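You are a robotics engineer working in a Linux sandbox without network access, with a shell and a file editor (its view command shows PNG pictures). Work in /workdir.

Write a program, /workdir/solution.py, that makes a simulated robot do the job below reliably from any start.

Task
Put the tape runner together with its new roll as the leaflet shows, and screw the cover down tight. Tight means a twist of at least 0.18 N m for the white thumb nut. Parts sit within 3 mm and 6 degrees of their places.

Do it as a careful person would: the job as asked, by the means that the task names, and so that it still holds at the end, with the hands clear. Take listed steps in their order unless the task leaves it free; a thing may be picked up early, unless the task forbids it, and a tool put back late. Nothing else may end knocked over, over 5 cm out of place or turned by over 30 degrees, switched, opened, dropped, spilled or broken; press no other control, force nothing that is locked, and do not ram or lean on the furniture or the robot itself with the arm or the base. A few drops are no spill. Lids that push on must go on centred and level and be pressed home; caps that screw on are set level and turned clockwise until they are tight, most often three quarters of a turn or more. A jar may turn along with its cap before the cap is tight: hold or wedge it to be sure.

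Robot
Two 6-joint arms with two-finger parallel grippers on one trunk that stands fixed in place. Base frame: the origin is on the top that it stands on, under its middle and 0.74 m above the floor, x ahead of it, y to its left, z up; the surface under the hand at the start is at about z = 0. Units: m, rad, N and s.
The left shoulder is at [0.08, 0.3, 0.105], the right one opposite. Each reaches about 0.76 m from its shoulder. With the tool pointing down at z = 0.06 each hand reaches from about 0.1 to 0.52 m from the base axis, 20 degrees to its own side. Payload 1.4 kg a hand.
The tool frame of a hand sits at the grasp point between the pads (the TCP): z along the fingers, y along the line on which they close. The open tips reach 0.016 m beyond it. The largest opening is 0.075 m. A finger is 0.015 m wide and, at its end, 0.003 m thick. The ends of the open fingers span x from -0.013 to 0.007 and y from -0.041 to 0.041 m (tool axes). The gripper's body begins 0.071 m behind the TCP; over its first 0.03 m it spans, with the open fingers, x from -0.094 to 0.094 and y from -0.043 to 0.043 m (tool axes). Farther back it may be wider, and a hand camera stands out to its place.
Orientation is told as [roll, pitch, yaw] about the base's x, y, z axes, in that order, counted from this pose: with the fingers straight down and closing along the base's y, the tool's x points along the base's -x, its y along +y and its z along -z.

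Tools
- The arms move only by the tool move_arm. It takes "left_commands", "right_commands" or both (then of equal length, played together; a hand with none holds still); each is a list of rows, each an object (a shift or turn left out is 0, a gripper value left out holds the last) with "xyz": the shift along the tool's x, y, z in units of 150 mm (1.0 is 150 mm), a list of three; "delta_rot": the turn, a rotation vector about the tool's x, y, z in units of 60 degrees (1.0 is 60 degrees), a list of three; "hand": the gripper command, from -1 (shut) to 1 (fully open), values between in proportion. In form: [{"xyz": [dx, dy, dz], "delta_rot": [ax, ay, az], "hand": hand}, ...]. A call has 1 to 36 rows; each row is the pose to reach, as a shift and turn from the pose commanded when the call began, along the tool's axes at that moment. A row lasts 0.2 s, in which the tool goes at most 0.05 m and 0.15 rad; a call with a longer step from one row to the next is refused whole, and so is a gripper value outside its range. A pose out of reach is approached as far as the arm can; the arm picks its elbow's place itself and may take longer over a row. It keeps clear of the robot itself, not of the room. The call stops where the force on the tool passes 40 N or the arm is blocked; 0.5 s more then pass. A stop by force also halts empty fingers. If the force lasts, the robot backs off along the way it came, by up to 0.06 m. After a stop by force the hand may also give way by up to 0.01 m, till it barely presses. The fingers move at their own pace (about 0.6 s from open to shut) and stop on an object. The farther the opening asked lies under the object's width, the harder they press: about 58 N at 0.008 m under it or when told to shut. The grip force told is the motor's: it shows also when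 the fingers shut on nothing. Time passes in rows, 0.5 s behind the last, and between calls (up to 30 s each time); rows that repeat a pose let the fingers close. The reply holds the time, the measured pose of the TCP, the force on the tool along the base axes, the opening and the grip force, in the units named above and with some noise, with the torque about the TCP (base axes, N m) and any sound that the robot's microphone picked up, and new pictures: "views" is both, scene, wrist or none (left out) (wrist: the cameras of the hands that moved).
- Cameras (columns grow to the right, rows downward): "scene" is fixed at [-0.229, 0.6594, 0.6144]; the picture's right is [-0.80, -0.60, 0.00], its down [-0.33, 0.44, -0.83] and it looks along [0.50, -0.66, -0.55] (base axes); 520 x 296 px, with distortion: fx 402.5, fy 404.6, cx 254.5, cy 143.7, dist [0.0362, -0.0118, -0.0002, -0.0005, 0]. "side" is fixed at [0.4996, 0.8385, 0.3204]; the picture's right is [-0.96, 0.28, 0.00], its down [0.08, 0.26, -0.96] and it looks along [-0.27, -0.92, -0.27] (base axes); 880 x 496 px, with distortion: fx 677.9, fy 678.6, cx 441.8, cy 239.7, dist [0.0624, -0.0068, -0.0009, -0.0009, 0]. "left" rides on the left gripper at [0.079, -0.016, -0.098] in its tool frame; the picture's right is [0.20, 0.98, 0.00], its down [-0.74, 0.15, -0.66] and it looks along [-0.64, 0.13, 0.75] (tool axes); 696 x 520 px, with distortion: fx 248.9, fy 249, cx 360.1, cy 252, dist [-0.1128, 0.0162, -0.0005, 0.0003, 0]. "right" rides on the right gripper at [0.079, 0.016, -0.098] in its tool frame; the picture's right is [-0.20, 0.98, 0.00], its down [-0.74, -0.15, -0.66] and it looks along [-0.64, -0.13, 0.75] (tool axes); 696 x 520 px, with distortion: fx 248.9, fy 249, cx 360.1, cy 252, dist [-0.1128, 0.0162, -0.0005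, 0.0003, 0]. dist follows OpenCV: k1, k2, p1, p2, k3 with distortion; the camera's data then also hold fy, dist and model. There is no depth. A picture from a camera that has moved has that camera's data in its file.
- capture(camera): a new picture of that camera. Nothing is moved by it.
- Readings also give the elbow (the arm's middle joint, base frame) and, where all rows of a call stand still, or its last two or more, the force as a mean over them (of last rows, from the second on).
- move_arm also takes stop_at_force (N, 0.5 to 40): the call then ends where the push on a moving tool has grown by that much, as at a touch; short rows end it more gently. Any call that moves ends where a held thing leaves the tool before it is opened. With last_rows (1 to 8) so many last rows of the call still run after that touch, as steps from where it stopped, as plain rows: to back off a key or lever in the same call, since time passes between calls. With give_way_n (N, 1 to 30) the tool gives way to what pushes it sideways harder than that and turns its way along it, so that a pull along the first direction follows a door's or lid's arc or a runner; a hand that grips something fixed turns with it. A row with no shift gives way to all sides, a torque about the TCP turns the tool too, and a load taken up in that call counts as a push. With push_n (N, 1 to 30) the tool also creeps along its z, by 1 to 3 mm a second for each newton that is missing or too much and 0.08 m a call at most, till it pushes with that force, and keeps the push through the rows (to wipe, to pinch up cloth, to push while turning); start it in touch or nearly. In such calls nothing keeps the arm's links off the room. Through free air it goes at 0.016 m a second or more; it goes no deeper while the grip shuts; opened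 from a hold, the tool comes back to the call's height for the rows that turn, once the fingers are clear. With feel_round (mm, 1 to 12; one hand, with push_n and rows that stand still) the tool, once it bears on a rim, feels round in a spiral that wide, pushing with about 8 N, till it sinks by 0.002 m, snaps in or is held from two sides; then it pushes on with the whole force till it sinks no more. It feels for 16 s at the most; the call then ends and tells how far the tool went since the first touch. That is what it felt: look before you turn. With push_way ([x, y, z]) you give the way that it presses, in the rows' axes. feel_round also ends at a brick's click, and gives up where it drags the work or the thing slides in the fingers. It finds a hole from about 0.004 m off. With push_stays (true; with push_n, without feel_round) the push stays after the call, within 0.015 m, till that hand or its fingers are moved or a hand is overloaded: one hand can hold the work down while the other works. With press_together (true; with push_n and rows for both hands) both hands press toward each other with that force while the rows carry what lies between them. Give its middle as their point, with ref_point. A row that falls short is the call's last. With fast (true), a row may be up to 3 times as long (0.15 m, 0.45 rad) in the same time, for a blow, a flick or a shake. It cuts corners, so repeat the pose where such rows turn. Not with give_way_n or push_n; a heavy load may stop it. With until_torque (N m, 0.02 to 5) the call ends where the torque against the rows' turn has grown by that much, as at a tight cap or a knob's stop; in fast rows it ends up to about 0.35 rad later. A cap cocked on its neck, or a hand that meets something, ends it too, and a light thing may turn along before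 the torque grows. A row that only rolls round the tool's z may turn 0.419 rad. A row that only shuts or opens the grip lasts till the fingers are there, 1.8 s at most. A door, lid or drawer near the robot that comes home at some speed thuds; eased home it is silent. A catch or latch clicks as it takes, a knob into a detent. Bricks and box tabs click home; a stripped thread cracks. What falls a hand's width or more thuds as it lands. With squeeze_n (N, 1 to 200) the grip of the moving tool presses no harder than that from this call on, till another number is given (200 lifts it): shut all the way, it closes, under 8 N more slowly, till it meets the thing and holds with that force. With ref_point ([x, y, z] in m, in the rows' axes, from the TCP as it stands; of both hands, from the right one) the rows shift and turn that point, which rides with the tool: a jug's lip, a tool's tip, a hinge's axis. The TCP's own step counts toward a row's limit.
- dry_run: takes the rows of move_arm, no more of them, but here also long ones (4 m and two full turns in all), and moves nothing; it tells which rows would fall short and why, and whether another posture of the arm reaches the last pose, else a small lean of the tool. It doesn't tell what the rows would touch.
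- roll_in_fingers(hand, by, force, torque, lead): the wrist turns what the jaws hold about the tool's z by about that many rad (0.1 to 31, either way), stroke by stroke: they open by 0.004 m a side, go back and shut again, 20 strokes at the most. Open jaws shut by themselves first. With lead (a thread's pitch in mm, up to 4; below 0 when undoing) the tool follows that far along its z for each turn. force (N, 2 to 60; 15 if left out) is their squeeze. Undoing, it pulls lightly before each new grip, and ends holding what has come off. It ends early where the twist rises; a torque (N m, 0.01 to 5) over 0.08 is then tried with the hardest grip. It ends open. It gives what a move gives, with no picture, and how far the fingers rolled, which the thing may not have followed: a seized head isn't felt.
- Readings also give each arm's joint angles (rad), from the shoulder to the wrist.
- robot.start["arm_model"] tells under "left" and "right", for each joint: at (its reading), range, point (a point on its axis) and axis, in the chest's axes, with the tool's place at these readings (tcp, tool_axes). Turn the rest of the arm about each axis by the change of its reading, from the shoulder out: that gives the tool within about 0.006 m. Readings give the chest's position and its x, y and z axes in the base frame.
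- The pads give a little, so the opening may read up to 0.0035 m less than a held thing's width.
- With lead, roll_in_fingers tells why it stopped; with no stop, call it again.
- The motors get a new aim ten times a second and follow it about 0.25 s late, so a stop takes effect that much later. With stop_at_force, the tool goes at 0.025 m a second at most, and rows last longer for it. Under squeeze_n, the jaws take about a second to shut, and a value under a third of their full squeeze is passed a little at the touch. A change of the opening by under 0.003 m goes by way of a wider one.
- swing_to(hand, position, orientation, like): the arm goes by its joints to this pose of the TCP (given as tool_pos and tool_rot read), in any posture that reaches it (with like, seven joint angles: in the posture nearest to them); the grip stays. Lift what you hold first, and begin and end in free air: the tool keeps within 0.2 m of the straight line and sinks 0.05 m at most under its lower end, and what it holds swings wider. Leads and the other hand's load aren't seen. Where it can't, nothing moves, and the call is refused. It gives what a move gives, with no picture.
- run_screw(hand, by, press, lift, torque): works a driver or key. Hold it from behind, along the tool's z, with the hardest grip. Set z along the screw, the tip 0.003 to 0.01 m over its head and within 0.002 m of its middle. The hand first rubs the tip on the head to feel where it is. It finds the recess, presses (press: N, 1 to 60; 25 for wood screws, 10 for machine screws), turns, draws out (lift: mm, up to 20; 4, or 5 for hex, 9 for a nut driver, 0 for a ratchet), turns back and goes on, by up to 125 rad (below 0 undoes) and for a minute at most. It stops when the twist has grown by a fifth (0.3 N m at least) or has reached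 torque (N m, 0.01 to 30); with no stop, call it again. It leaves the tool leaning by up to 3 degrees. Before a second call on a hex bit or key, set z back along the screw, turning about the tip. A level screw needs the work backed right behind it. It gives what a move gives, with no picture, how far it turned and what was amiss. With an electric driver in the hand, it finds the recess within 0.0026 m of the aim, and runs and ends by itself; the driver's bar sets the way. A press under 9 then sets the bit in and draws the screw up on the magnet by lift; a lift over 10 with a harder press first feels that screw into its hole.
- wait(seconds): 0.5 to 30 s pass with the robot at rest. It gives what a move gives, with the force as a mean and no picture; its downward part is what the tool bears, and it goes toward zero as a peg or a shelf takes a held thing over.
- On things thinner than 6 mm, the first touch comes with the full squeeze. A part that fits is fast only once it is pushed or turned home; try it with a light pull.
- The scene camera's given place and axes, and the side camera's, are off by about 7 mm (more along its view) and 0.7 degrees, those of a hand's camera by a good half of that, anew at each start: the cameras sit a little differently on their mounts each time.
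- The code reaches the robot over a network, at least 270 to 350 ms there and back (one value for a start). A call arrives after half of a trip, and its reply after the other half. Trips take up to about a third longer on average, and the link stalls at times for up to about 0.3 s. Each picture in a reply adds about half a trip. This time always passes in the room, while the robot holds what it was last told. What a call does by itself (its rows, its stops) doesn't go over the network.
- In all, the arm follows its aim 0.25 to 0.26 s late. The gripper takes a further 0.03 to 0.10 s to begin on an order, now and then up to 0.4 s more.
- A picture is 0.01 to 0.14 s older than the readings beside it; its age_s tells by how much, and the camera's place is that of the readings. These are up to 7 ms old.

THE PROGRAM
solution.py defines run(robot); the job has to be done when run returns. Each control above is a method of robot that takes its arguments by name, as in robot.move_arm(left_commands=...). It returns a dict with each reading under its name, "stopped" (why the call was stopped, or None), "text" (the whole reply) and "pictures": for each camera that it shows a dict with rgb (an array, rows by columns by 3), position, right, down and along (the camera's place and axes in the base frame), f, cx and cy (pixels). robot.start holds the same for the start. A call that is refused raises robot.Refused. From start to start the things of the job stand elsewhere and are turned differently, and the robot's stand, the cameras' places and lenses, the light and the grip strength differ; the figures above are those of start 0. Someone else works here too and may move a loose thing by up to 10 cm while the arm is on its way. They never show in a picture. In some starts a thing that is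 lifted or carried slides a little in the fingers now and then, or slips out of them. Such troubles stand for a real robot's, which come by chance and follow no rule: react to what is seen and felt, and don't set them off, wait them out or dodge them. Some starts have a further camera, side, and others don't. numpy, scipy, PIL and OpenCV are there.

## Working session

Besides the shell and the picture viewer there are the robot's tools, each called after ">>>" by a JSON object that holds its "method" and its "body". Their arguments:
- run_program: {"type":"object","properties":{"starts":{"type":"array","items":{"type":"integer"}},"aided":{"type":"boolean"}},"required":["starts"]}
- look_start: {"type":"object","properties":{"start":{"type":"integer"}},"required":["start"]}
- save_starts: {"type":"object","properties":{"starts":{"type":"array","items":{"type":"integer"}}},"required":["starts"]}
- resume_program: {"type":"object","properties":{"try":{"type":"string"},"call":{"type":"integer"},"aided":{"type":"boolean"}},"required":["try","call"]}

Start 0 reads:
t: 0.0
left_tool_pos: [0.3988, 0.297, 0.1315]
left_tool_rot: [-0.005, -0.003, 0.005]
left_wrist_force: [-0.5, 0.1, 0.9]
left_torque: [-0.01, 0.02, 0.01]
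left_grip_width: 0.075
left_gripper_force: 0.1
left_joint angles: [0.005, 0.435, 0.0, 1.267, 1.436, 1.566, 0.009]
left_elbow: [0.1923, 0.3021, 0.3457]
right_tool_pos: [0.3891, -0.2191, 0.1308]
right_tool_rot: [0.007, -0.007, 0.005]
right_wrist_force: [0.1, -0.8, -0.2]
right_torque: [0.0, 0.0, -0.01]
right_grip_width: 0.0752
right_gripper_force: 0.2
right_joint angles: [0.213, 0.426, 0.0, 1.281, 1.426, 1.566, 0.208]
right_elbow: [0.1879, -0.2727, 0.3468]
chest position: [0.0, -0.0, 0.1048]
chest axes: [[1.0, 0.0, 0.0], [0.0, 1.0, 0.0], [0.0, 0.0, 1.0]]
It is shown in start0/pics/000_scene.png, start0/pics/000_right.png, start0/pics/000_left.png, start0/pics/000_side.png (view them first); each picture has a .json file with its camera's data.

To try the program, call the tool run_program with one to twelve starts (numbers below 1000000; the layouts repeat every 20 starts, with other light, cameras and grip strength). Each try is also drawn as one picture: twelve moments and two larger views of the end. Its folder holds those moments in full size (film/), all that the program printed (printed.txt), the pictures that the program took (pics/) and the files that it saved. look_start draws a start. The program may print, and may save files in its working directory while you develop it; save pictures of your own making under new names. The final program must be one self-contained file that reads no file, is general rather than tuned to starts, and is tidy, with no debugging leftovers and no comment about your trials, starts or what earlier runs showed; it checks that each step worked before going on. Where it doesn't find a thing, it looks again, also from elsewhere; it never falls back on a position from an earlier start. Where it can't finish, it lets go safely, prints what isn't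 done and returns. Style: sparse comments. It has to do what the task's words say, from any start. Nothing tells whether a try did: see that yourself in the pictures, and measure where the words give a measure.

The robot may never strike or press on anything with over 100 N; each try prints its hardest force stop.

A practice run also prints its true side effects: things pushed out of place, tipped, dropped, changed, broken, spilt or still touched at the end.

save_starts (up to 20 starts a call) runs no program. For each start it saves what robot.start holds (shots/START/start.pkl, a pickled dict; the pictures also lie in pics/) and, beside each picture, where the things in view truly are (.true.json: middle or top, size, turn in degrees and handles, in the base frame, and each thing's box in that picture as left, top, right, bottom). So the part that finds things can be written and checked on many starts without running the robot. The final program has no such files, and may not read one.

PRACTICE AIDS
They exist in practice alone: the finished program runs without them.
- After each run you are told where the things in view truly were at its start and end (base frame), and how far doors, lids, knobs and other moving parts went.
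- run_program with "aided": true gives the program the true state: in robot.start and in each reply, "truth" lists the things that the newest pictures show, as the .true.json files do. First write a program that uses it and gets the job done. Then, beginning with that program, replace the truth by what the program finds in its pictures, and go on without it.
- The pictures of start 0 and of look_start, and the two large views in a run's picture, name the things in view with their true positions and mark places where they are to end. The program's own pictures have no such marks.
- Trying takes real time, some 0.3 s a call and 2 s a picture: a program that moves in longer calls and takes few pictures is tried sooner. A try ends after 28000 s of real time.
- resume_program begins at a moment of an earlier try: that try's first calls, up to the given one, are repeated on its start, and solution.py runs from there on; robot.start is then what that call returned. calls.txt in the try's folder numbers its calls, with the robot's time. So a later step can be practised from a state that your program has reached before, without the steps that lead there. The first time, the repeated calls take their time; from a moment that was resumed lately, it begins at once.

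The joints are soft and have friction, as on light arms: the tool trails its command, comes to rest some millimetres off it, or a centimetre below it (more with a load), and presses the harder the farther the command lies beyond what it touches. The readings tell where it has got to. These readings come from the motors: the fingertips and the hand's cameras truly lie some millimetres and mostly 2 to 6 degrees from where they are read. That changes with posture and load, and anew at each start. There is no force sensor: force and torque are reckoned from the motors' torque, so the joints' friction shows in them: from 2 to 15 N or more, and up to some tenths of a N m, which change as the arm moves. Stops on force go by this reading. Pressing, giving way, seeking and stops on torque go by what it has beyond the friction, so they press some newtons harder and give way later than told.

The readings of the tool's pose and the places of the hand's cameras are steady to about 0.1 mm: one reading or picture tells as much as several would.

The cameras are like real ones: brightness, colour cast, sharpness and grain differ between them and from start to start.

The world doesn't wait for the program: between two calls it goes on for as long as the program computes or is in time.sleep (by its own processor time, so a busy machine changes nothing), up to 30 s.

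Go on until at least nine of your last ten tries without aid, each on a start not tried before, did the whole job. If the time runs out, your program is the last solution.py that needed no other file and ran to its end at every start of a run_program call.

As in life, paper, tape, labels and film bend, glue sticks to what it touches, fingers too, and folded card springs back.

```bash
cd /workdir; ls -laR . | head -50; cat start0/pics/*.json; nproc; free -g; python3 -c "import numpy, scipy, cv2, PIL; print(numpy.__version__, scipy.__version__, cv2.__version__, PIL.__version__)"
```

```text
.:
total 16
drwxr-xr-x  4 agent agent 4096 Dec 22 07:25 .
drwxr-xr-x 22 root  root  4096 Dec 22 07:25 ..
drwxr-xr-x  2 agent agent 4096 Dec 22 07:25 pics
drwxr-xr-x  3 agent agent 4096 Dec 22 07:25 start0

./pics:
total 8
drwxr-xr-x 2 agent agent 4096 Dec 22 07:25 .
drwxr-xr-x 4 agent agent 4096 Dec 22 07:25 ..

./start0:
total 12
drwxr-xr-x 3 agent agent 4096 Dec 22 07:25 .
drwxr-xr-x 4 agent agent 4096 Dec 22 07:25 ..
drwxr-xr-x 2 agent agent 4096 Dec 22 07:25 pics

./start0/pics:
total 1568
drwxr-xr-x 2 agent agent   4096 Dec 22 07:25 .
drwxr-xr-x 3 agent agent   4096 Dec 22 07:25 ..
-rw-r--r-- 1 agent agent    276 Jan  1  1970 000_left.json
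-rw-r--r-- 1 agent agent 418857 Jan  1  1970 000_left.png
-rw-r--r-- 1 agent agent    278 Jan  1  1970 000_right.json
-rw-r--r-- 1 agent agent 395882 Jan  1  1970 000_right.png
-rw-r--r-- 1 agent agent    277 Jan  1  1970 000_scene.json
-rw-r--r-- 1 agent agent 219567 Jan  1  1970 000_scene.png
-rw-r--r-- 1 agent agent    277 Jan  1  1970 000_side.json
-rw-r--r-- 1 agent agent 540013 Jan  1  1970 000_side.png
{"position": [0.32, 0.2807, 0.2296], "right": [-0.2081, 0.9781, -0.0065], "down": [0.7355, 0.1609, 0.6582], "along": [0.6448, 0.1321, -0.7529], "f": 248.9, "cx": 360.1, "cy": 252.0, "fy": 249.0, "dist": [-0.1128, 0.0162, -0.0005, 0.0003, 0], "model": "radial", "age_s": 0.015}{"position": [0.3102, -0.2035, 0.2286], "right": [0.1977, 0.9802, 0.0068], "down": [0.7353, -0.1529, 0.6603], "along": [0.6483, -0.1256, -0.751], "f": 248.9, "cx": 360.1, "cy": 252.0, "fy": 249.0, "dist": [-0.1128, 0.0162, -0.0005, 0.0003, 0], "model": "radial", "age_s": 0.019}{"position": [-0.229, 0.6594, 0.6144], "right": [-0.7972, -0.6037, 0.0], "down": [-0.3338, 0.4409, -0.8332], "along": [0.503, -0.6643, -0.553], "f": 402.5, "cx": 254.5, "cy": 143.7, "fy": 404.6, "dist": [0.0362, -0.0118, -0.0002, -0.0005, 0], "model": "radial", "age_s": 0.059}{"position": [0.4996, 0.8385, 0.3204], "right": [-0.9612, 0.2758, 0.0], "down": [0.0755, 0.263, -0.9618], "along": [-0.2652, -0.9245, -0.2736], "f": 677.9, "cx": 441.8, "cy": 239.7, "fy": 678.6, "dist": [0.0624, -0.0068, -0.0009, -0.0009, 0], "model": "radial", "age_s": 0.082}2
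               total        used        free      shared  buff/cache   available
Mem:               3           0           3           0           0           3
Swap:              0           0           0
2.3.5 1.16.1 4.12.0 12.3.0
```

View /workdir/start0/pics/000_scene.png

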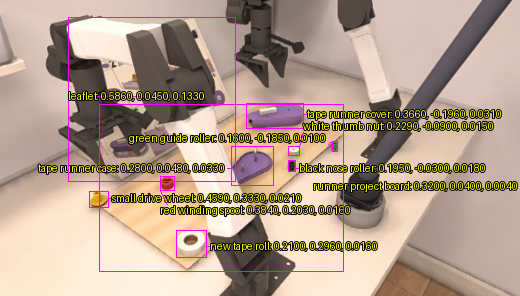

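View /workdir/start0/pics/000_right.png

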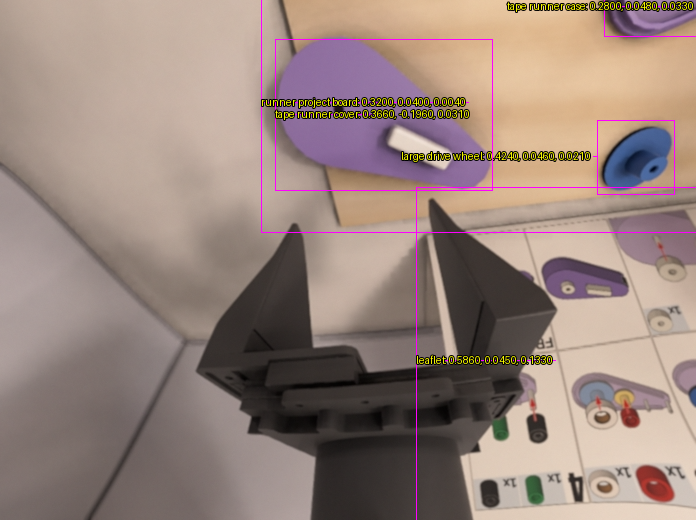

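View /workdir/start0/pics/000_left.png

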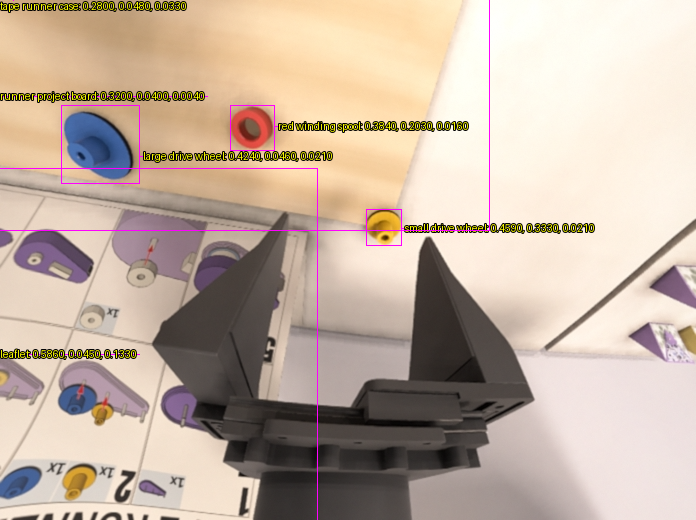

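View /workdir/start0/pics/000_side.png

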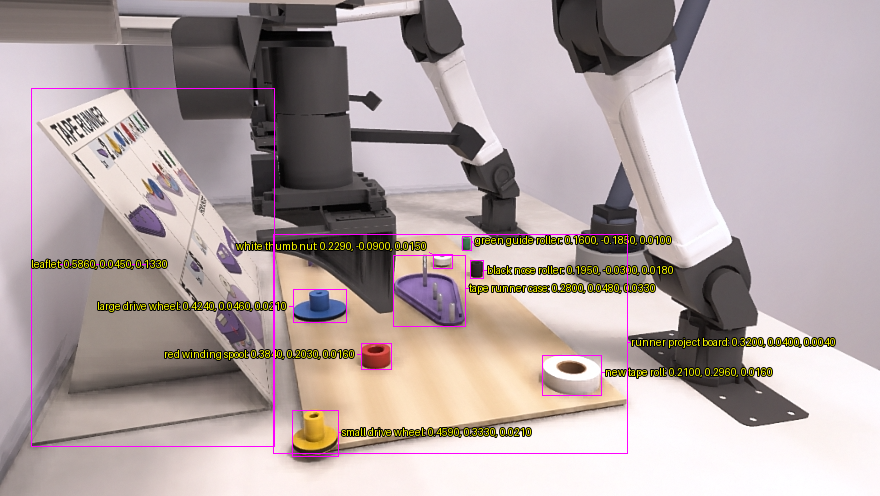

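>>> {"method": "save_starts", "body": {"starts": [0,1,2,3,4,5,6,7,8,9,10,11,12,13,14,15,16,17,18,19]}}

```text
shots/0: start.pkl, pics/000_scene.true.json, pics/000_right.true.json, pics/000_left.true.json, pics/000_side.true.json
shots/1: start.pkl, pics/000_scene.true.json, pics/000_right.true.json, pics/000_left.true.json, pics/000_side.true.json
shots/2: start.pkl, pics/000_scene.true.json, pics/000_right.true.json, pics/000_left.true.json, pics/000_side.true.json
shots/3: start.pkl, pics/000_scene.true.json, pics/000_right.true.json, pics/000_left.true.json, pics/000_side.true.json
shots/4: start.pkl, pics/000_scene.true.json, pics/000_right.true.json, pics/000_left.true.json, pics/000_side.true.json
shots/5: start.pkl, pics/000_scene.true.json, pics/000_right.true.json, pics/000_left.true.json, pics/000_side.true.json
shots/6: start.pkl, pics/000_scene.true.json, pics/000_right.true.json, pics/000_left.true.json, pics/000_side.true.json
shots/7: start.pkl, pics/000_scene.true.json, pics/000_right.true.json, pics/000_left.true.json, pics/000_side.true.json
shots/8: start.pkl, pics/000_scene.true.json, pics/000_right.true.json, pics/000_left.true.json, pics/000_side.true.json
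shots/9: start.pkl, pics/000_scene.true.json, pics/000_right.true.json, pics/000_left.true.json, pics/000_side.true.json
shots/10: start.pkl, pics/000_scene.true.json, pics/000_right.true.json, pics/000_left.true.json, pics/000_side.true.json
shots/11: start.pkl, pics/000_scene.true.json, pics/000_right.true.json, pics/000_left.true.json, pics/000_side.true.json
shots/12: start.pkl, pics/000_scene.true.json, pics/000_right.true.json, pics/000_left.true.json, pics/000_side.true.json
shots/13: start.pkl, pics/000_scene.true.json, pics/000_right.true.json, pics/000_left.true.json, pics/000_side.true.json
shots/14: start.pkl, pics/000_scene.true.json, pics/000_right.true.json, pics/000_left.true.json, pics/000_side.true.json
shots/15: start.pkl, pics/000_scene.true.json, pics/000_right.true.json, pics/000_left.true.json, pics/000_side.true.json
shots/16: start.pkl, pics/000_scene.true.json, pics/000_right.true.json, pics/000_left.true.json, pics/000_side.true.json
shots/17: start.pkl, pics/000_scene.true.json, pics/000_right.true.json, pics/000_left.true.json, pics/000_side.true.json
shots/18: start.pkl, pics/000_scene.true.json, pics/000_right.true.json, pics/000_left.true.json, pics/000_side.true.json
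shots/19: start.pkl, pics/000_scene.true.json, pics/000_right.true.json, pics/000_left.true.json, pics/000_side.true.json
```

```bash
cd /workdir; ls shots/0 shots/0/pics; for f in shots/0/pics/*.true.json; do echo $f; cat $f; echo; done; python3 -c "
import pickle
d=pickle.load(open('shots/0/start.pkl','rb'))
for k,v in d.items():
    if k=='pictures':
        for c,p in v.items(): print(c,{kk:(vv.shape if hasattr(vv,'shape') and kk=='rgb' else vv) for kk,vv in p.items()})
    else: print(k,':',v)
"
```

```text
shots/0:
pics
start.pkl

shots/0/pics:
000_left.json
000_left.png
000_left.true.json
000_right.json
000_right.png
000_right.true.json
000_scene.json
000_scene.png
000_scene.true.json
000_side.json
000_side.png
000_side.true.json
shots/0/pics/000_left.true.json
{"time_s": 0.0, "things": [{"name": "tape runner case", "centre": [0.28, 0.048, 0.033], "size": [0.175, 0.088, 0.049], "yaw": -90.0, "tilt": 0, "foot_top_z": [0.008, 0.057], "box": [-22, -33, 48, -18]}, {"name": "large drive wheel", "centre": [0.424, 0.046, 0.021], "size": [0.064, 0.064, 0.025], "yaw": -133.0, "tilt": 0, "foot_top_z": [0.008, 0.033], "box": [61, 105, 139, 183]}, {"name": "small drive wheel", "centre": [0.459, 0.333, 0.021], "size": [0.036, 0.036, 0.025], "yaw": -79.0, "tilt": 0, "foot_top_z": [0.008, 0.033], "box": [366, 209, 401, 245]}, {"name": "new tape roll", "centre": [0.21, 0.296, 0.016], "size": [0.054, 0.054, 0.015], "yaw": 146.0, "tilt": 0, "foot_top_z": [0.008, 0.023]}, {"name": "red winding spool", "centre": [0.384, 0.203, 0.016], "size": [0.03, 0.03, 0.015], "yaw": -56.0, "tilt": 0, "foot_top_z": [0.008, 0.023], "box": [230, 105, 274, 150]}, {"name": "black nose roller", "centre": [0.195, -0.03, 0.018], "size": [0.018, 0.018, 0.02], "yaw": 76.0, "tilt": 0, "foot_top_z": [0.008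, 0.028]}, {"name": "green guide roller", "centre": [0.16, -0.185, 0.01], "size": [0.014, 0.014, 0.02], "yaw": -94.0, "tilt": 0, "foot_top_z": [0.0, 0.02]}, {"name": "tape runner cover", "centre": [0.366, -0.196, 0.031], "size": [0.175, 0.088, 0.045], "yaw": -122.0, "tilt": 0, "foot_top_z": [0.008, 0.053]}, {"name": "white thumb nut", "centre": [0.229, -0.09, 0.015], "size": [0.028, 0.028, 0.014], "yaw": 99.0, "tilt": 0, "foot_top_z": [0.008, 0.022]}, {"name": "runner project board", "centre": [0.32, 0.04, 0.004], "size": [0.6, 0.29, 0.008], "yaw": -90.0, "tilt": 0, "foot_top_z": [0.0, 0.008], "box": [-22, -33, 489, 230]}, {"name": "leaflet", "centre": [0.586, 0.045, 0.133], "size": [0.42, 0.193, 0.265], "yaw": -90.0, "tilt": 0, "foot_top_z": [0.0, 0.265], "box": [-20, 168, 317, 535]}]}
shots/0/pics/000_right.true.json
{"time_s": 0.0, "things": [{"name": "tape runner case", "centre": [0.28, 0.048, 0.033], "size": [0.175, 0.088, 0.049], "yaw": -90.0, "tilt": 0, "foot_top_z": [0.008, 0.057], "box": [604, -33, 744, 36]}, {"name": "large drive wheel", "centre": [0.424, 0.046, 0.021], "size": [0.064, 0.064, 0.025], "yaw": -133.0, "tilt": 0, "foot_top_z": [0.008, 0.033], "box": [597, 120, 674, 194]}, {"name": "small drive wheel", "centre": [0.459, 0.333, 0.021], "size": [0.036, 0.036, 0.025], "yaw": -79.0, "tilt": 0, "foot_top_z": [0.008, 0.033]}, {"name": "new tape roll", "centre": [0.21, 0.296, 0.016], "size": [0.054, 0.054, 0.015], "yaw": 146.0, "tilt": 0, "foot_top_z": [0.008, 0.023]}, {"name": "red winding spool", "centre": [0.384, 0.203, 0.016], "size": [0.03, 0.03, 0.015], "yaw": -56.0, "tilt": 0, "foot_top_z": [0.008, 0.023]}, {"name": "black nose roller", "centre": [0.195, -0.03, 0.018], "size": [0.018, 0.018, 0.02], "yaw": 76.0, "tilt": 0, "foot_top_z": [0.008, 0.028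]}, {"name": "green guide roller", "centre": [0.16, -0.185, 0.01], "size": [0.014, 0.014, 0.02], "yaw": -94.0, "tilt": 0, "foot_top_z": [0.0, 0.02]}, {"name": "tape runner cover", "centre": [0.366, -0.196, 0.031], "size": [0.175, 0.088, 0.045], "yaw": -122.0, "tilt": 0, "foot_top_z": [0.008, 0.053], "box": [275, 39, 492, 190]}, {"name": "white thumb nut", "centre": [0.229, -0.09, 0.015], "size": [0.028, 0.028, 0.014], "yaw": 99.0, "tilt": 0, "foot_top_z": [0.008, 0.022]}, {"name": "runner project board", "centre": [0.32, 0.04, 0.004], "size": [0.6, 0.29, 0.008], "yaw": -90.0, "tilt": 0, "foot_top_z": [0.0, 0.008], "box": [261, -33, 744, 232]}, {"name": "leaflet", "centre": [0.586, 0.045, 0.133], "size": [0.42, 0.193, 0.265], "yaw": -90.0, "tilt": 0, "foot_top_z": [0.0, 0.265], "box": [416, 187, 742, 535]}]}
shots/0/pics/000_scene.true.json
{"time_s": 0.0, "things": [{"name": "tape runner case", "centre": [0.28, 0.048, 0.033], "size": [0.175, 0.088, 0.049], "yaw": -90.0, "tilt": 0, "foot_top_z": [0.008, 0.057], "box": [231, 146, 273, 185]}, {"name": "large drive wheel", "centre": [0.424, 0.046, 0.021], "size": [0.064, 0.064, 0.025], "yaw": -133.0, "tilt": 0, "foot_top_z": [0.008, 0.033]}, {"name": "small drive wheel", "centre": [0.459, 0.333, 0.021], "size": [0.036, 0.036, 0.025], "yaw": -79.0, "tilt": 0, "foot_top_z": [0.008, 0.033], "box": [89, 191, 108, 207]}, {"name": "new tape roll", "centre": [0.21, 0.296, 0.016], "size": [0.054, 0.054, 0.015], "yaw": 146.0, "tilt": 0, "foot_top_z": [0.008, 0.023], "box": [176, 230, 206, 257]}, {"name": "red winding spool", "centre": [0.384, 0.203, 0.016], "size": [0.03, 0.03, 0.015], "yaw": -56.0, "tilt": 0, "foot_top_z": [0.008, 0.023], "box": [160, 176, 174, 190]}, {"name": "black nose roller", "centre": [0.195, -0.03, 0.018], "size":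 [0.018, 0.018, 0.02], "yaw": 76.0, "tilt": 0, "foot_top_z": [0.008, 0.028], "box": [288, 160, 295, 171]}, {"name": "green guide roller", "centre": [0.16, -0.185, 0.01], "size": [0.014, 0.014, 0.02], "yaw": -94.0, "tilt": 0, "foot_top_z": [0.0, 0.02], "box": [332, 141, 337, 151]}, {"name": "tape runner cover", "centre": [0.366, -0.196, 0.031], "size": [0.175, 0.088, 0.045], "yaw": -122.0, "tilt": 0, "foot_top_z": [0.008, 0.053], "box": [246, 103, 303, 128]}, {"name": "white thumb nut", "centre": [0.229, -0.09, 0.015], "size": [0.028, 0.028, 0.014], "yaw": 99.0, "tilt": 0, "foot_top_z": [0.008, 0.022], "box": [288, 146, 299, 155]}, {"name": "runner project board", "centre": [0.32, 0.04, 0.004], "size": [0.6, 0.29, 0.008], "yaw": -90.0, "tilt": 0, "foot_top_z": [0.0, 0.008], "box": [99, 104, 343, 271]}, {"name": "leaflet", "centre": [0.586, 0.045, 0.133], "size": [0.42, 0.193, 0.265], "yaw": -90.0, "tilt": 0, "foot_top_z": [0.0, 0.265], "box": [68, 17, 235, 181]}]}
shots/0/pics/000_side.true.json
{"time_s": 0.0, "things": [{"name": "tape runner case", "centre": [0.28, 0.048, 0.033], "size": [0.175, 0.088, 0.049], "yaw": -90.0, "tilt": 0, "foot_top_z": [0.008, 0.057], "box": [393, 255, 465, 326]}, {"name": "large drive wheel", "centre": [0.424, 0.046, 0.021], "size": [0.064, 0.064, 0.025], "yaw": -133.0, "tilt": 0, "foot_top_z": [0.008, 0.033], "box": [293, 289, 346, 322]}, {"name": "small drive wheel", "centre": [0.459, 0.333, 0.021], "size": [0.036, 0.036, 0.025], "yaw": -79.0, "tilt": 0, "foot_top_z": [0.008, 0.033], "box": [292, 410, 338, 456]}, {"name": "new tape roll", "centre": [0.21, 0.296, 0.016], "size": [0.054, 0.054, 0.015], "yaw": 146.0, "tilt": 0, "foot_top_z": [0.008, 0.023], "box": [542, 355, 601, 395]}, {"name": "red winding spool", "centre": [0.384, 0.203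, 0.016], "size": [0.03, 0.03, 0.015], "yaw": -56.0, "tilt": 0, "foot_top_z": [0.008, 0.023], "box": [361, 343, 391, 369]}, {"name": "black nose roller", "centre": [0.195, -0.03, 0.018], "size": [0.018, 0.018, 0.02], "yaw": 76.0, "tilt": 0, "foot_top_z": [0.008, 0.028], "box": [470, 260, 483, 278]}, {"name": "green guide roller", "centre": [0.16, -0.185, 0.01], "size": [0.014, 0.014, 0.02], "yaw": -94.0, "tilt": 0, "foot_top_z": [0.0, 0.02], "box": [462, 236, 471, 250]}, {"name": "tape runner cover", "centre": [0.366, -0.196, 0.031], "size": [0.175, 0.088, 0.045], "yaw": -122.0, "tilt": 0, "foot_top_z": [0.008, 0.053]}, {"name": "white thumb nut", "centre": [0.229, -0.09, 0.015], "size": [0.028, 0.028, 0.014], "yaw": 99.0, "tilt": 0, "foot_top_z": [0.008, 0.022], "box": [433, 254, 452, 268]}, {"name": "runner project board", "centre": [0.32, 0.04, 0.004], "size": [0.6, 0.29, 0.008], "yaw": -90.0, "tilt": 0, "foot_top_z": [0.0, 0.008], "box": [273, 234, 627, 453]}, {"name": "leaflet", "centre": [0.586, 0.045, 0.133], "size": [0.42, 0.193, 0.265], "yaw": -90.0, "tilt": 0, "foot_top_z": [0.0, 0.265], "box": [31, 88, 274, 446]}]}
stopped : None
text : t: 0.0
left_tool_pos: [0.3988, 0.297, 0.1315]
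left_tool_rot: [-0.005, -0.003, 0.005]
left_wrist_force: [-0.5, 0.1, 0.9]
left_torque: [-0.01, 0.02, 0.01]
left_grip_width: 0.075
left_gripper_force: 0.1
left_joint angles: [0.005, 0.435, 0.0, 1.267, 1.436, 1.566, 0.009]
left_elbow: [0.1923, 0.3021, 0.3457]
right_tool_pos: [0.3891, -0.2191, 0.1308]
right_tool_rot: [0.007, -0.007, 0.005]
right_wrist_force: [0.1, -0.8, -0.2]
right_torque: [0.0, 0.0, -0.01]
right_grip_width: 0.0752
right_gripper_force: 0.2
right_joint angles: [0.213, 0.426, 0.0, 1.281, 1.426, 1.566, 0.208]
right_elbow: [0.1879, -0.2727, 0.3468]
chest position: [0.0, -0.0, 0.1048]
chest axes: [[1.0, 0.0, 0.0], [0.0, 1.0, 0.0], [0.0, 0.0, 1.0]]
t : 0.0
left_tool_pos : [0.3988, 0.297, 0.1315]
left_tool_rot : [-0.005, -0.003, 0.005]
left_wrist_force : [-0.5, 0.1, 0.9]
left_torque : [-0.01, 0.02, 0.01]
left_grip_width : 0.075
left_gripper_force : 0.1
left_joint angles : [0.005, 0.435, 0.0, 1.267, 1.436, 1.566, 0.009]
left_elbow : [0.1923, 0.3021, 0.3457]
right_tool_pos : [0.3891, -0.2191, 0.1308]
right_tool_rot : [0.007, -0.007, 0.005]
right_wrist_force : [0.1, -0.8, -0.2]
right_torque : [0.0, 0.0, -0.01]
right_grip_width : 0.0752
right_gripper_force : 0.2
right_joint angles : [0.213, 0.426, 0.0, 1.281, 1.426, 1.566, 0.208]
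right_elbow : [0.1879, -0.2727, 0.3468]
chest position : [0.0, -0.0, 0.1048]
chest axes : [[1.0, 0.0, 0.0], [0.0, 1.0, 0.0], [0.0, 0.0, 1.0]]
scene {'position': array([-0.229 ,  0.6594,  0.6144]), 'right': array([-0.7972, -0.6037,  0.    ]), 'down': array([-0.3338,  0.4409, -0.8332]), 'along': array([ 0.503 , -0.6643, -0.553 ]), 'f': 402.5, 'cx': 254.5, 'cy': 143.7, 'fy': 404.6, 'dist': array([ 0.0362, -0.0118, -0.0002, -0.0005,  0.    ]), 'model': 'radial', 'age_s': 0.059, 'rgb': (296, 520, 3)}
right {'position': array([ 0.3102, -0.2035,  0.2286]), 'right': array([0.1977, 0.9802, 0.0068]), 'down': array([ 0.7353, -0.1529,  0.6603]), 'along': array([ 0.6483, -0.1256, -0.751 ]), 'f': 248.9, 'cx': 360.1, 'cy': 252.0, 'fy': 249.0, 'dist': array([-0.1128,  0.0162, -0.0005,  0.0003,  0.    ]), 'model': 'radial', 'age_s': 0.019, 'rgb': (520, 696, 3)}
left {'position': array([0.32  , 0.2807, 0.2296]), 'right': array([-0.2081,  0.9781, -0.0065]), 'down': array([0.7355, 0.1609, 0.6582]), 'along': array([ 0.6448,  0.1321, -0.7529]), 'f': 248.9, 'cx': 360.1, 'cy': 252.0, 'fy': 249.0, 'dist': array([-0.1128,  0.0162, -0.0005,  0.0003,  0.    ]), 'model': 'radial', 'age_s': 0.015, 'rgb': (520, 696, 3)}
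side {'position': array([0.4996, 0.8385, 0.3204]), 'right': array([-0.9612,  0.2758,  0.    ]), 'down': array([ 0.0755,  0.263 , -0.9618]), 'along': array([-0.2652, -0.9245, -0.2736]), 'f': 677.9, 'cx': 441.8, 'cy': 239.7, 'fy': 678.6, 'dist': array([ 0.0624, -0.0068, -0.0009, -0.0009,  0.    ]), 'model': 'radial', 'age_s': 0.082, 'rgb': (496, 880, 3)}
arm_model : {'left': {'at': [0.00471, 0.43476, 0.0, 1.26711, 1.43571, 1.56573, 0.0096], 'range': [[-2.58309, 3.01942], [-1.53589, 2.05949], [0.0, 0.0], [0.03491, 3.05433], [-1.53589, 1.53589], [0.03491, 3.10669], [-2.05949, 2.05949]], 'point': [[0.06, 0.3, -0.0409], [0.08, 0.2999, 0.0], [0.08, 0.2999, 0.0], [0.1912, 0.2993, 0.2395], [0.4419, 0.2981, 0.267], [0.4817, 0.298, 0.1931], [0.4424, 0.298, 0.1577]], 'axis': [[0.0, 0.0, -1.0], [0.0048, 1.0, 0.0], [0.0, 0.0, 0.0], [0.0048, 1.0, 0.0], [0.0048, 1.0, 0.0], [1.0, -0.0048, 0.004], [-0.0039, 0.0051, 1.0]], 'slides': [False, False, False, False, False, False, False], 'tcp': [0.3989, 0.2971, 0.0265], 'tool_axes': [[-1.0, -0.0047, -0.0039], [-0.0047, 1.0, -0.0051], [0.0039, -0.0051, -1.0]]}, 'right': {'at': [0.21223, 0.42621, 0.0, 1.28055, 1.42663, 1.56591, 0.20769], 'range': [[-2.58309, 3.01942], [-1.53589, 2.05949], [0.0, 0.0], [0.03491, 3.05433], [-1.53589, 1.53589], [0.03491, 3.10669], [-2.05949, 2.05949]], 'point': [[0.06, -0.3, -0.0409], [0.0795, -0.2958, 0.0], [0.0795, -0.2958, 0.0], [0.1863, -0.2728, 0.2404], [0.4315, -0.2199, 0.2666], [0.4707, -0.2115, 0.1929], [0.4323, -0.2196, 0.1573]], 'axis': [[0.0, 0.0, 1.0], [-0.2107, 0.9776, 0.0], [0.0, 0.0, 0.0], [-0.2107, 0.9776, 0.0], [-0.2107, 0.9776, 0.0], [-0.9775, -0.2107, -0.0081], [0.0069, 0.0065, -1.0]], 'slides': [False, False, False, False, False, False, False], 'tcp': [0.3892, -0.2189, 0.026], 'tool_axes': [[-1.0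, -0.0046, -0.0069], [-0.0047, 1.0, 0.0065], [0.0069, 0.0065, -1.0]]}}
```

```bash
cd /workdir; cat > summ.py <<'E'
import json,pickle,glob
for s in range(20):
    d=pickle.load(open(f'shots/{s}/start.pkl','rb'))
    t=json.load(open(f'shots/{s}/pics/000_left.true.json'))['things']
    print(s,list(d['pictures']),d['left_tool_pos'],d['right_tool_pos'], d['chest position'] if 'chest position' in d else '')
    print('   ',' | '.join(f"{x['name'].split()[-2][:4]}{x['name'].split()[-1][:5]} {x['centre'][0]:.3f},{x['centre'][1]:.3f},{x['foot_top_z'][0]:.3f} {x['yaw']:.0f}" if len(x['name'].split())>1 else f"{x['name']} {x['centre']} {x['yaw']}" for x in t))
E
python3 summ.py
python3 -c "
import json
S=set()
for s in range(20):
    for x in json.load(open(f'shots/{s}/pics/000_left.true.json'))['things']: S.add((x['name'],tuple(x['size'])))
for x in sorted(S): print(x)
"
python3 -c "
import cv2,numpy as np
for c,sc in (('side',0.5),('scene',0.85)):
    ims=[cv2.resize(cv2.imread(f'shots/{s}/pics/000_{c}.png'),(440,248),interpolation=cv2.INTER_AREA) for s in range(20)]
    cv2.imwrite(f'/tmp/m_{c}.png',np.vstack([np.hstack(ims[i*4:i*4+4]) for i in range(5)]))
"
```

```text
0 ['scene', 'right', 'left', 'side'] [0.3988, 0.297, 0.1315] [0.3891, -0.2191, 0.1308] [0.0, -0.0, 0.1048]
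    runncase 0.280,0.048,0.008 -90 | drivwheel 0.424,0.046,0.008 -133 | drivwheel 0.459,0.333,0.008 -79 | taperoll 0.210,0.296,0.008 146 | windspool 0.384,0.203,0.008 -56 | noserolle 0.195,-0.030,0.008 76 | guidrolle 0.160,-0.185,0.000 -94 | runncover 0.366,-0.196,0.008 -122 | thumnut 0.229,-0.090,0.008 99 | projboard 0.320,0.040,0.000 -90 | leaflet [0.586, 0.045, 0.133] -90.0
1 ['scene', 'right', 'left', 'side'] [0.3982, 0.2974, 0.1365] [0.3881, -0.2193, 0.131] [0.0001, -0.0002, 0.1051]
    runncase 0.212,-0.035,-0.002 -84 | drivwheel 0.244,0.287,0.008 -77 | drivwheel 0.337,0.302,0.008 70 | taperoll 0.485,0.158,0.008 4 | windspool 0.458,0.324,0.008 146 | noserolle 0.382,0.171,0.008 -33 | guidrolle 0.456,0.109,0.008 -79 | runncover 0.445,-0.021,0.008 -90 | thumnut 0.164,-0.171,0.000 165 | projboard 0.370,0.090,0.000 -90 | leaflet [0.633, 0.11, 0.133] -91.0
2 ['scene', 'right', 'left', 'side'] [0.3986, 0.2975, 0.1317] [0.389, -0.2191, 0.131] [-0.0, -0.0001, 0.1051]
    runncase 0.223,-0.006,0.008 -47 | drivwheel 0.301,0.399,0.000 -77 | drivwheel 0.305,0.126,0.008 -55 | taperoll 0.199,0.199,-0.002 -53 | windspool 0.504,0.148,0.008 95 | noserolle 0.234,-0.303,0.000 -92 | guidrolle 0.223,-0.161,0.008 -169 | runncover 0.424,-0.200,0.008 -65 | thumnut 0.295,-0.176,0.008 -114 | projboard 0.362,0.036,0.000 -91 | leaflet [0.638, 0.027, 0.133] -89.0
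3 ['scene', 'right', 'left', 'side'] [0.3988, 0.2976, 0.1312] [0.3064, -0.2975, 0.1309] [0.0001, 0.0001, 0.105]
    runncase 0.217,0.188,0.008 -1 | drivwheel 0.471,0.277,0.008 -107 | drivwheel 0.327,0.079,0.008 -60 | taperoll 0.339,0.436,0.008 28 | windspool 0.410,0.113,0.008 86 | noserolle 0.271,-0.071,0.008 19 | guidrolle 0.450,0.146,0.008 -44 | runncover 0.373,-0.061,0.008 -86 | thumnut 0.286,-0.193,0.000 51 | projboard 0.363,0.214,0.000 -90 | leaflet [0.633, 0.186, 0.133] -93.0
4 ['scene', 'right', 'left', 'side'] [0.3988, 0.2978, 0.1309] [0.307, -0.2978, 0.1308] [0.0, 0.0001, 0.1049]
    runncase 0.266,0.128,0.008 -76 | drivwheel 0.280,0.339,0.008 -73 | drivwheel 0.243,0.266,0.008 88 | taperoll 0.251,0.445,-0.001 -77 | windspool 0.372,0.485,0.000 48 | noserolle 0.200,-0.034,-0.002 -100 | guidrolle 0.429,0.138,0.008 -77 | runncover 0.446,0.018,0.008 -91 | thumnut 0.220,0.000,-0.007 -124 | projboard 0.372,0.130,0.000 -91 | leaflet [0.639, 0.172, 0.133] -92.0
5 ['scene', 'right', 'left', 'side'] [0.3982, 0.2974, 0.1318] [0.3879, -0.2193, 0.1313] [-0.0, -0.0001, 0.105]
    runncase 0.207,0.072,0.008 -6 | drivwheel 0.209,0.260,0.008 115 | drivwheel 0.423,0.232,0.008 -145 | taperoll 0.281,0.410,0.000 -27 | windspool 0.395,0.112,0.008 -145 | noserolle 0.174,-0.205,0.008 -169 | guidrolle 0.362,-0.236,0.008 76 | runncover 0.378,-0.075,0.008 -74 | thumnut 0.252,-0.097,0.008 80 | projboard 0.321,0.019,0.000 -91 | leaflet [0.585, 0.04, 0.133] -90.0
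6 ['scene', 'right', 'left', 'side'] [0.3982, 0.2972, 0.1358] [0.3993, -0.2974, 0.1312] [0.0001, -0.0, 0.1051]
    runncase 0.205,0.052,0.000 8 | drivwheel 0.366,0.253,0.008 -118 | drivwheel 0.501,-0.164,0.008 169 | taperoll 0.244,0.239,0.008 46 | windspool 0.426,0.163,0.008 -70 | noserolle 0.348,-0.066,0.008 1 | guidrolle 0.385,-0.200,0.008 -50 | runncover 0.315,-0.347,0.000 -8 | thumnut 0.300,-0.113,0.008 -128 | projboard 0.375,0.000,0.000 -90 | leaflet [0.635, -0.01, 0.133] -90.0
7 ['scene', 'right', 'left', 'side'] [0.3992, 0.2977, 0.1294] [0.3996, -0.2974, 0.1305] [0.0001, -0.0002, 0.105]
    runncase 0.282,0.084,0.008 12 | drivwheel 0.402,0.340,-0.002 -138 | drivwheel 0.220,0.261,-0.002 -107 | taperoll 0.336,0.232,0.008 131 | windspool 0.251,0.326,-0.002 -39 | noserolle 0.153,-0.316,0.000 166 | guidrolle 0.366,-0.106,0.008 -23 | runncover 0.466,-0.066,0.008 83 | thumnut 0.251,-0.235,0.008 -71 | projboard 0.370,0.014,0.000 -91 | leaflet [0.635, -0.01, 0.133] -90.0
8 ['scene', 'right', 'left', 'side'] [0.3978, 0.2969, 0.1321] [0.3973, -0.2976, 0.1315] [0.0, -0.0002, 0.1049]
    runncase 0.212,-0.008,-0.001 18 | drivwheel 0.399,0.293,-0.003 60 | drivwheel 0.412,-0.041,0.008 178 | taperoll 0.357,0.161,0.008 -16 | windspool 0.229,0.178,0.008 -121 | noserolle 0.470,0.054,0.008 67 | guidrolle 0.429,-0.116,0.008 -132 | runncover 0.359,-0.350,-0.001 -142 | thumnut 0.182,-0.142,0.000 5 | projboard 0.370,-0.010,0.000 -90 | leaflet [0.636, -0.018, 0.133] -91.0
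9 ['scene', 'right', 'left', 'side'] [0.3985, 0.2972, 0.1297] [0.3878, -0.2197, 0.1314] [-0.0001, 0.0, 0.105]
    runncase 0.225,0.055,0.008 15 | drivwheel 0.434,0.206,0.008 4 | drivwheel 0.357,0.191,0.008 5 | taperoll 0.242,0.289,0.008 24 | windspool 0.330,0.245,0.008 -132 | noserolle 0.271,0.172,0.008 39 | guidrolle 0.427,-0.113,0.008 -13 | runncover 0.439,0.014,0.008 75 | thumnut 0.223,-0.218,-0.005 7 | projboard 0.363,0.088,0.000 -88 | leaflet [0.632, 0.108, 0.133] -90.0
10 ['scene', 'right', 'left', 'side'] [0.3985, 0.297, 0.1324] [0.388, -0.2196, 0.1311] [0.0, 0.0002, 0.1051]
    runncase 0.236,0.106,0.008 -110 | drivwheel 0.360,0.194,0.008 -94 | drivwheel 0.247,0.305,0.008 7 | taperoll 0.421,0.317,0.008 166 | windspool 0.462,0.190,0.008 -79 | noserolle 0.300,-0.208,0.008 -72 | guidrolle 0.474,-0.256,0.000 103 | runncover 0.419,-0.082,0.008 171 | thumnut 0.269,-0.067,0.008 -105 | projboard 0.370,0.090,0.000 -90 | leaflet [0.641, 0.048, 0.133] -89.0
11 ['scene', 'right', 'left', 'side'] [0.3982, 0.2975, 0.1372] [0.3056, -0.2974, 0.1311] [0.0003, 0.0, 0.1049]
    runncase 0.237,0.167,0.008 12 | drivwheel 0.427,0.337,0.008 -82 | drivwheel 0.216,0.413,-0.002 164 | taperoll 0.430,0.220,0.008 118 | windspool 0.364,0.510,0.000 -15 | noserolle 0.208,-0.021,-0.002 -92 | guidrolle 0.359,0.264,0.008 98 | runncover 0.445,0.029,0.008 -90 | thumnut 0.227,-0.082,0.008 -157 | projboard 0.370,0.140,0.000 -90 | leaflet [0.631, 0.165, 0.133] -91.0
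12 ['scene', 'right', 'left', 'side'] [0.3995, 0.2976, 0.115] [0.3992, -0.2976, 0.1312] [0.0002, -0.0001, 0.105]
    runncase 0.230,-0.002,0.008 -61 | drivwheel 0.435,0.040,0.008 -123 | drivwheel 0.339,0.347,0.000 -35 | taperoll 0.379,-0.072,0.008 98 | windspool 0.342,0.130,0.008 110 | noserolle 0.265,-0.359,0.000 -47 | guidrolle 0.231,-0.302,0.008 134 | runncover 0.434,-0.267,0.008 66 | thumnut 0.479,-0.124,0.008 -52 | projboard 0.370,-0.010,0.000 -90 | leaflet [0.628, -0.007, 0.133] -90.0
13 ['scene', 'right', 'left', 'side'] [0.3894, 0.2187, 0.1325] [0.3976, -0.2978, 0.1315] [0.0001, -0.0, 0.105]
    runncase 0.188,-0.047,0.008 159 | drivwheel 0.309,0.181,0.008 -99 | drivwheel 0.214,0.194,0.008 92 | taperoll 0.163,0.102,-0.002 -149 | windspool 0.459,0.201,0.008 -157 | noserolle 0.320,-0.150,0.008 100 | guidrolle 0.162,-0.143,0.000 -142 | runncover 0.367,-0.277,0.008 106 | thumnut 0.270,-0.156,0.008 -115 | projboard 0.320,-0.060,0.000 -90 | leaflet [0.587, -0.068, 0.133] -88.0
14 ['scene', 'right', 'left', 'side'] [0.3993, 0.2975, 0.1104] [0.3971, -0.2973, 0.1316] [0.0001, -0.0, 0.105]
    runncase 0.238,-0.012,0.008 63 | drivwheel 0.438,0.150,0.008 -84 | drivwheel 0.289,0.231,0.008 -174 | taperoll 0.537,0.332,0.000 28 | windspool 0.494,0.218,0.008 -115 | noserolle 0.425,0.065,0.008 -70 | guidrolle 0.531,-0.124,-0.003 -82 | runncover 0.445,-0.121,0.008 -90 | thumnut 0.262,-0.205,0.008 -16 | projboard 0.370,-0.010,0.000 -90 | leaflet [0.643, 0.001, 0.133] -90.0
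15 ['scene', 'right', 'left', 'side'] [0.3992, 0.2969, 0.1182] [0.3887, -0.2195, 0.1311] [0.0001, -0.0001, 0.1049]
    runncase 0.161,-0.012,0.000 -93 | drivwheel 0.486,0.354,0.000 -49 | drivwheel 0.421,0.117,0.008 -165 | taperoll 0.345,0.055,0.008 -79 | windspool 0.291,0.155,0.008 86 | noserolle 0.164,-0.138,-0.002 -94 | guidrolle 0.257,-0.003,0.008 -110 | runncover 0.280,-0.241,0.008 80 | thumnut 0.174,-0.249,-0.006 -125 | projboard 0.322,0.024,0.000 -89 | leaflet [0.59, 0.039, 0.133] -89.0
16 ['scene', 'right', 'left', 'side'] [0.3986, 0.2969, 0.1257] [0.3892, -0.2188, 0.1306] [-0.0, -0.0, 0.1051]
    runncase 0.197,-0.037,-0.001 -12 | drivwheel 0.214,0.279,-0.002 -28 | drivwheel 0.444,0.103,0.008 36 | taperoll 0.355,0.186,0.008 84 | windspool 0.231,0.089,0.008 -168 | noserolle 0.241,-0.315,0.000 21 | guidrolle 0.270,-0.144,0.008 -91 | runncover 0.445,-0.071,0.008 -90 | thumnut 0.342,-0.147,0.008 -118 | projboard 0.370,0.040,0.000 -90 | leaflet [0.634, 0.102, 0.133] -91.0
17 ['scene', 'right', 'left', 'side'] [0.3886, 0.2191, 0.1322] [0.3982, -0.2976, 0.1312] [-0.0, 0.0001, 0.1049]
    runncase 0.214,-0.020,0.008 -37 | drivwheel 0.168,0.149,-0.003 -157 | drivwheel 0.364,0.192,0.008 79 | taperoll 0.319,0.309,0.000 -133 | windspool 0.332,0.128,0.008 -157 | noserolle 0.234,-0.267,0.008 51 | guidrolle 0.240,-0.153,0.008 61 | runncover 0.387,-0.197,0.008 103 | thumnut 0.235,-0.211,0.008 11 | leaflet [0.582, -0.079, 0.133] -89.0 | projboard 0.312,-0.042,0.000 -91
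18 ['scene', 'right', 'left', 'side'] [0.397, 0.2972, 0.1327] [0.3992, -0.2974, 0.1308] [0.0003, 0.0001, 0.1047]
    runncase 0.330,-0.002,0.008 -90 | drivwheel 0.347,0.329,0.000 -63 | drivwheel 0.248,-0.106,0.008 167 | taperoll 0.470,0.228,0.008 159 | windspool 0.461,0.144,0.008 -10 | noserolle 0.202,0.028,0.000 124 | guidrolle 0.226,-0.052,0.008 -8 | runncover 0.445,-0.121,0.008 -90 | thumnut 0.426,-0.255,0.008 -138 | projboard 0.370,-0.010,0.000 -90 | leaflet [0.635, -0.01, 0.133] -90.0
19 ['scene', 'right', 'left', 'side'] [0.3987, 0.2973, 0.1306] [0.3066, -0.2978, 0.1307] [-0.0001, -0.0001, 0.1051]
    runncase 0.417,0.193,0.008 97 | drivwheel 0.458,0.424,0.008 -86 | drivwheel 0.441,0.344,0.008 -98 | taperoll 0.342,0.521,0.000 -108 | windspool 0.352,0.061,0.008 -102 | noserolle 0.274,0.260,0.008 -9 | guidrolle 0.142,0.174,0.000 -12 | runncover 0.401,-0.099,0.008 -72 | thumnut 0.485,0.045,0.008 -85 | projboard 0.370,0.140,0.000 -90 | leaflet [0.633, 0.223, 0.133] -90.0
('black nose roller', (0.018, 0.018, 0.02))
('green guide roller', (0.014, 0.014, 0.02))
('large drive wheel', (0.064, 0.064, 0.025))
('leaflet', (0.42, 0.193, 0.265))
('new tape roll', (0.054, 0.054, 0.015))
('red winding spool', (0.03, 0.03, 0.015))
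('runner project board', (0.6, 0.29, 0.008))
('small drive wheel', (0.036, 0.036, 0.025))
('tape runner case', (0.175, 0.088, 0.049))
('tape runner cover', (0.175, 0.088, 0.045))
('white thumb nut', (0.028, 0.028, 0.014))
```

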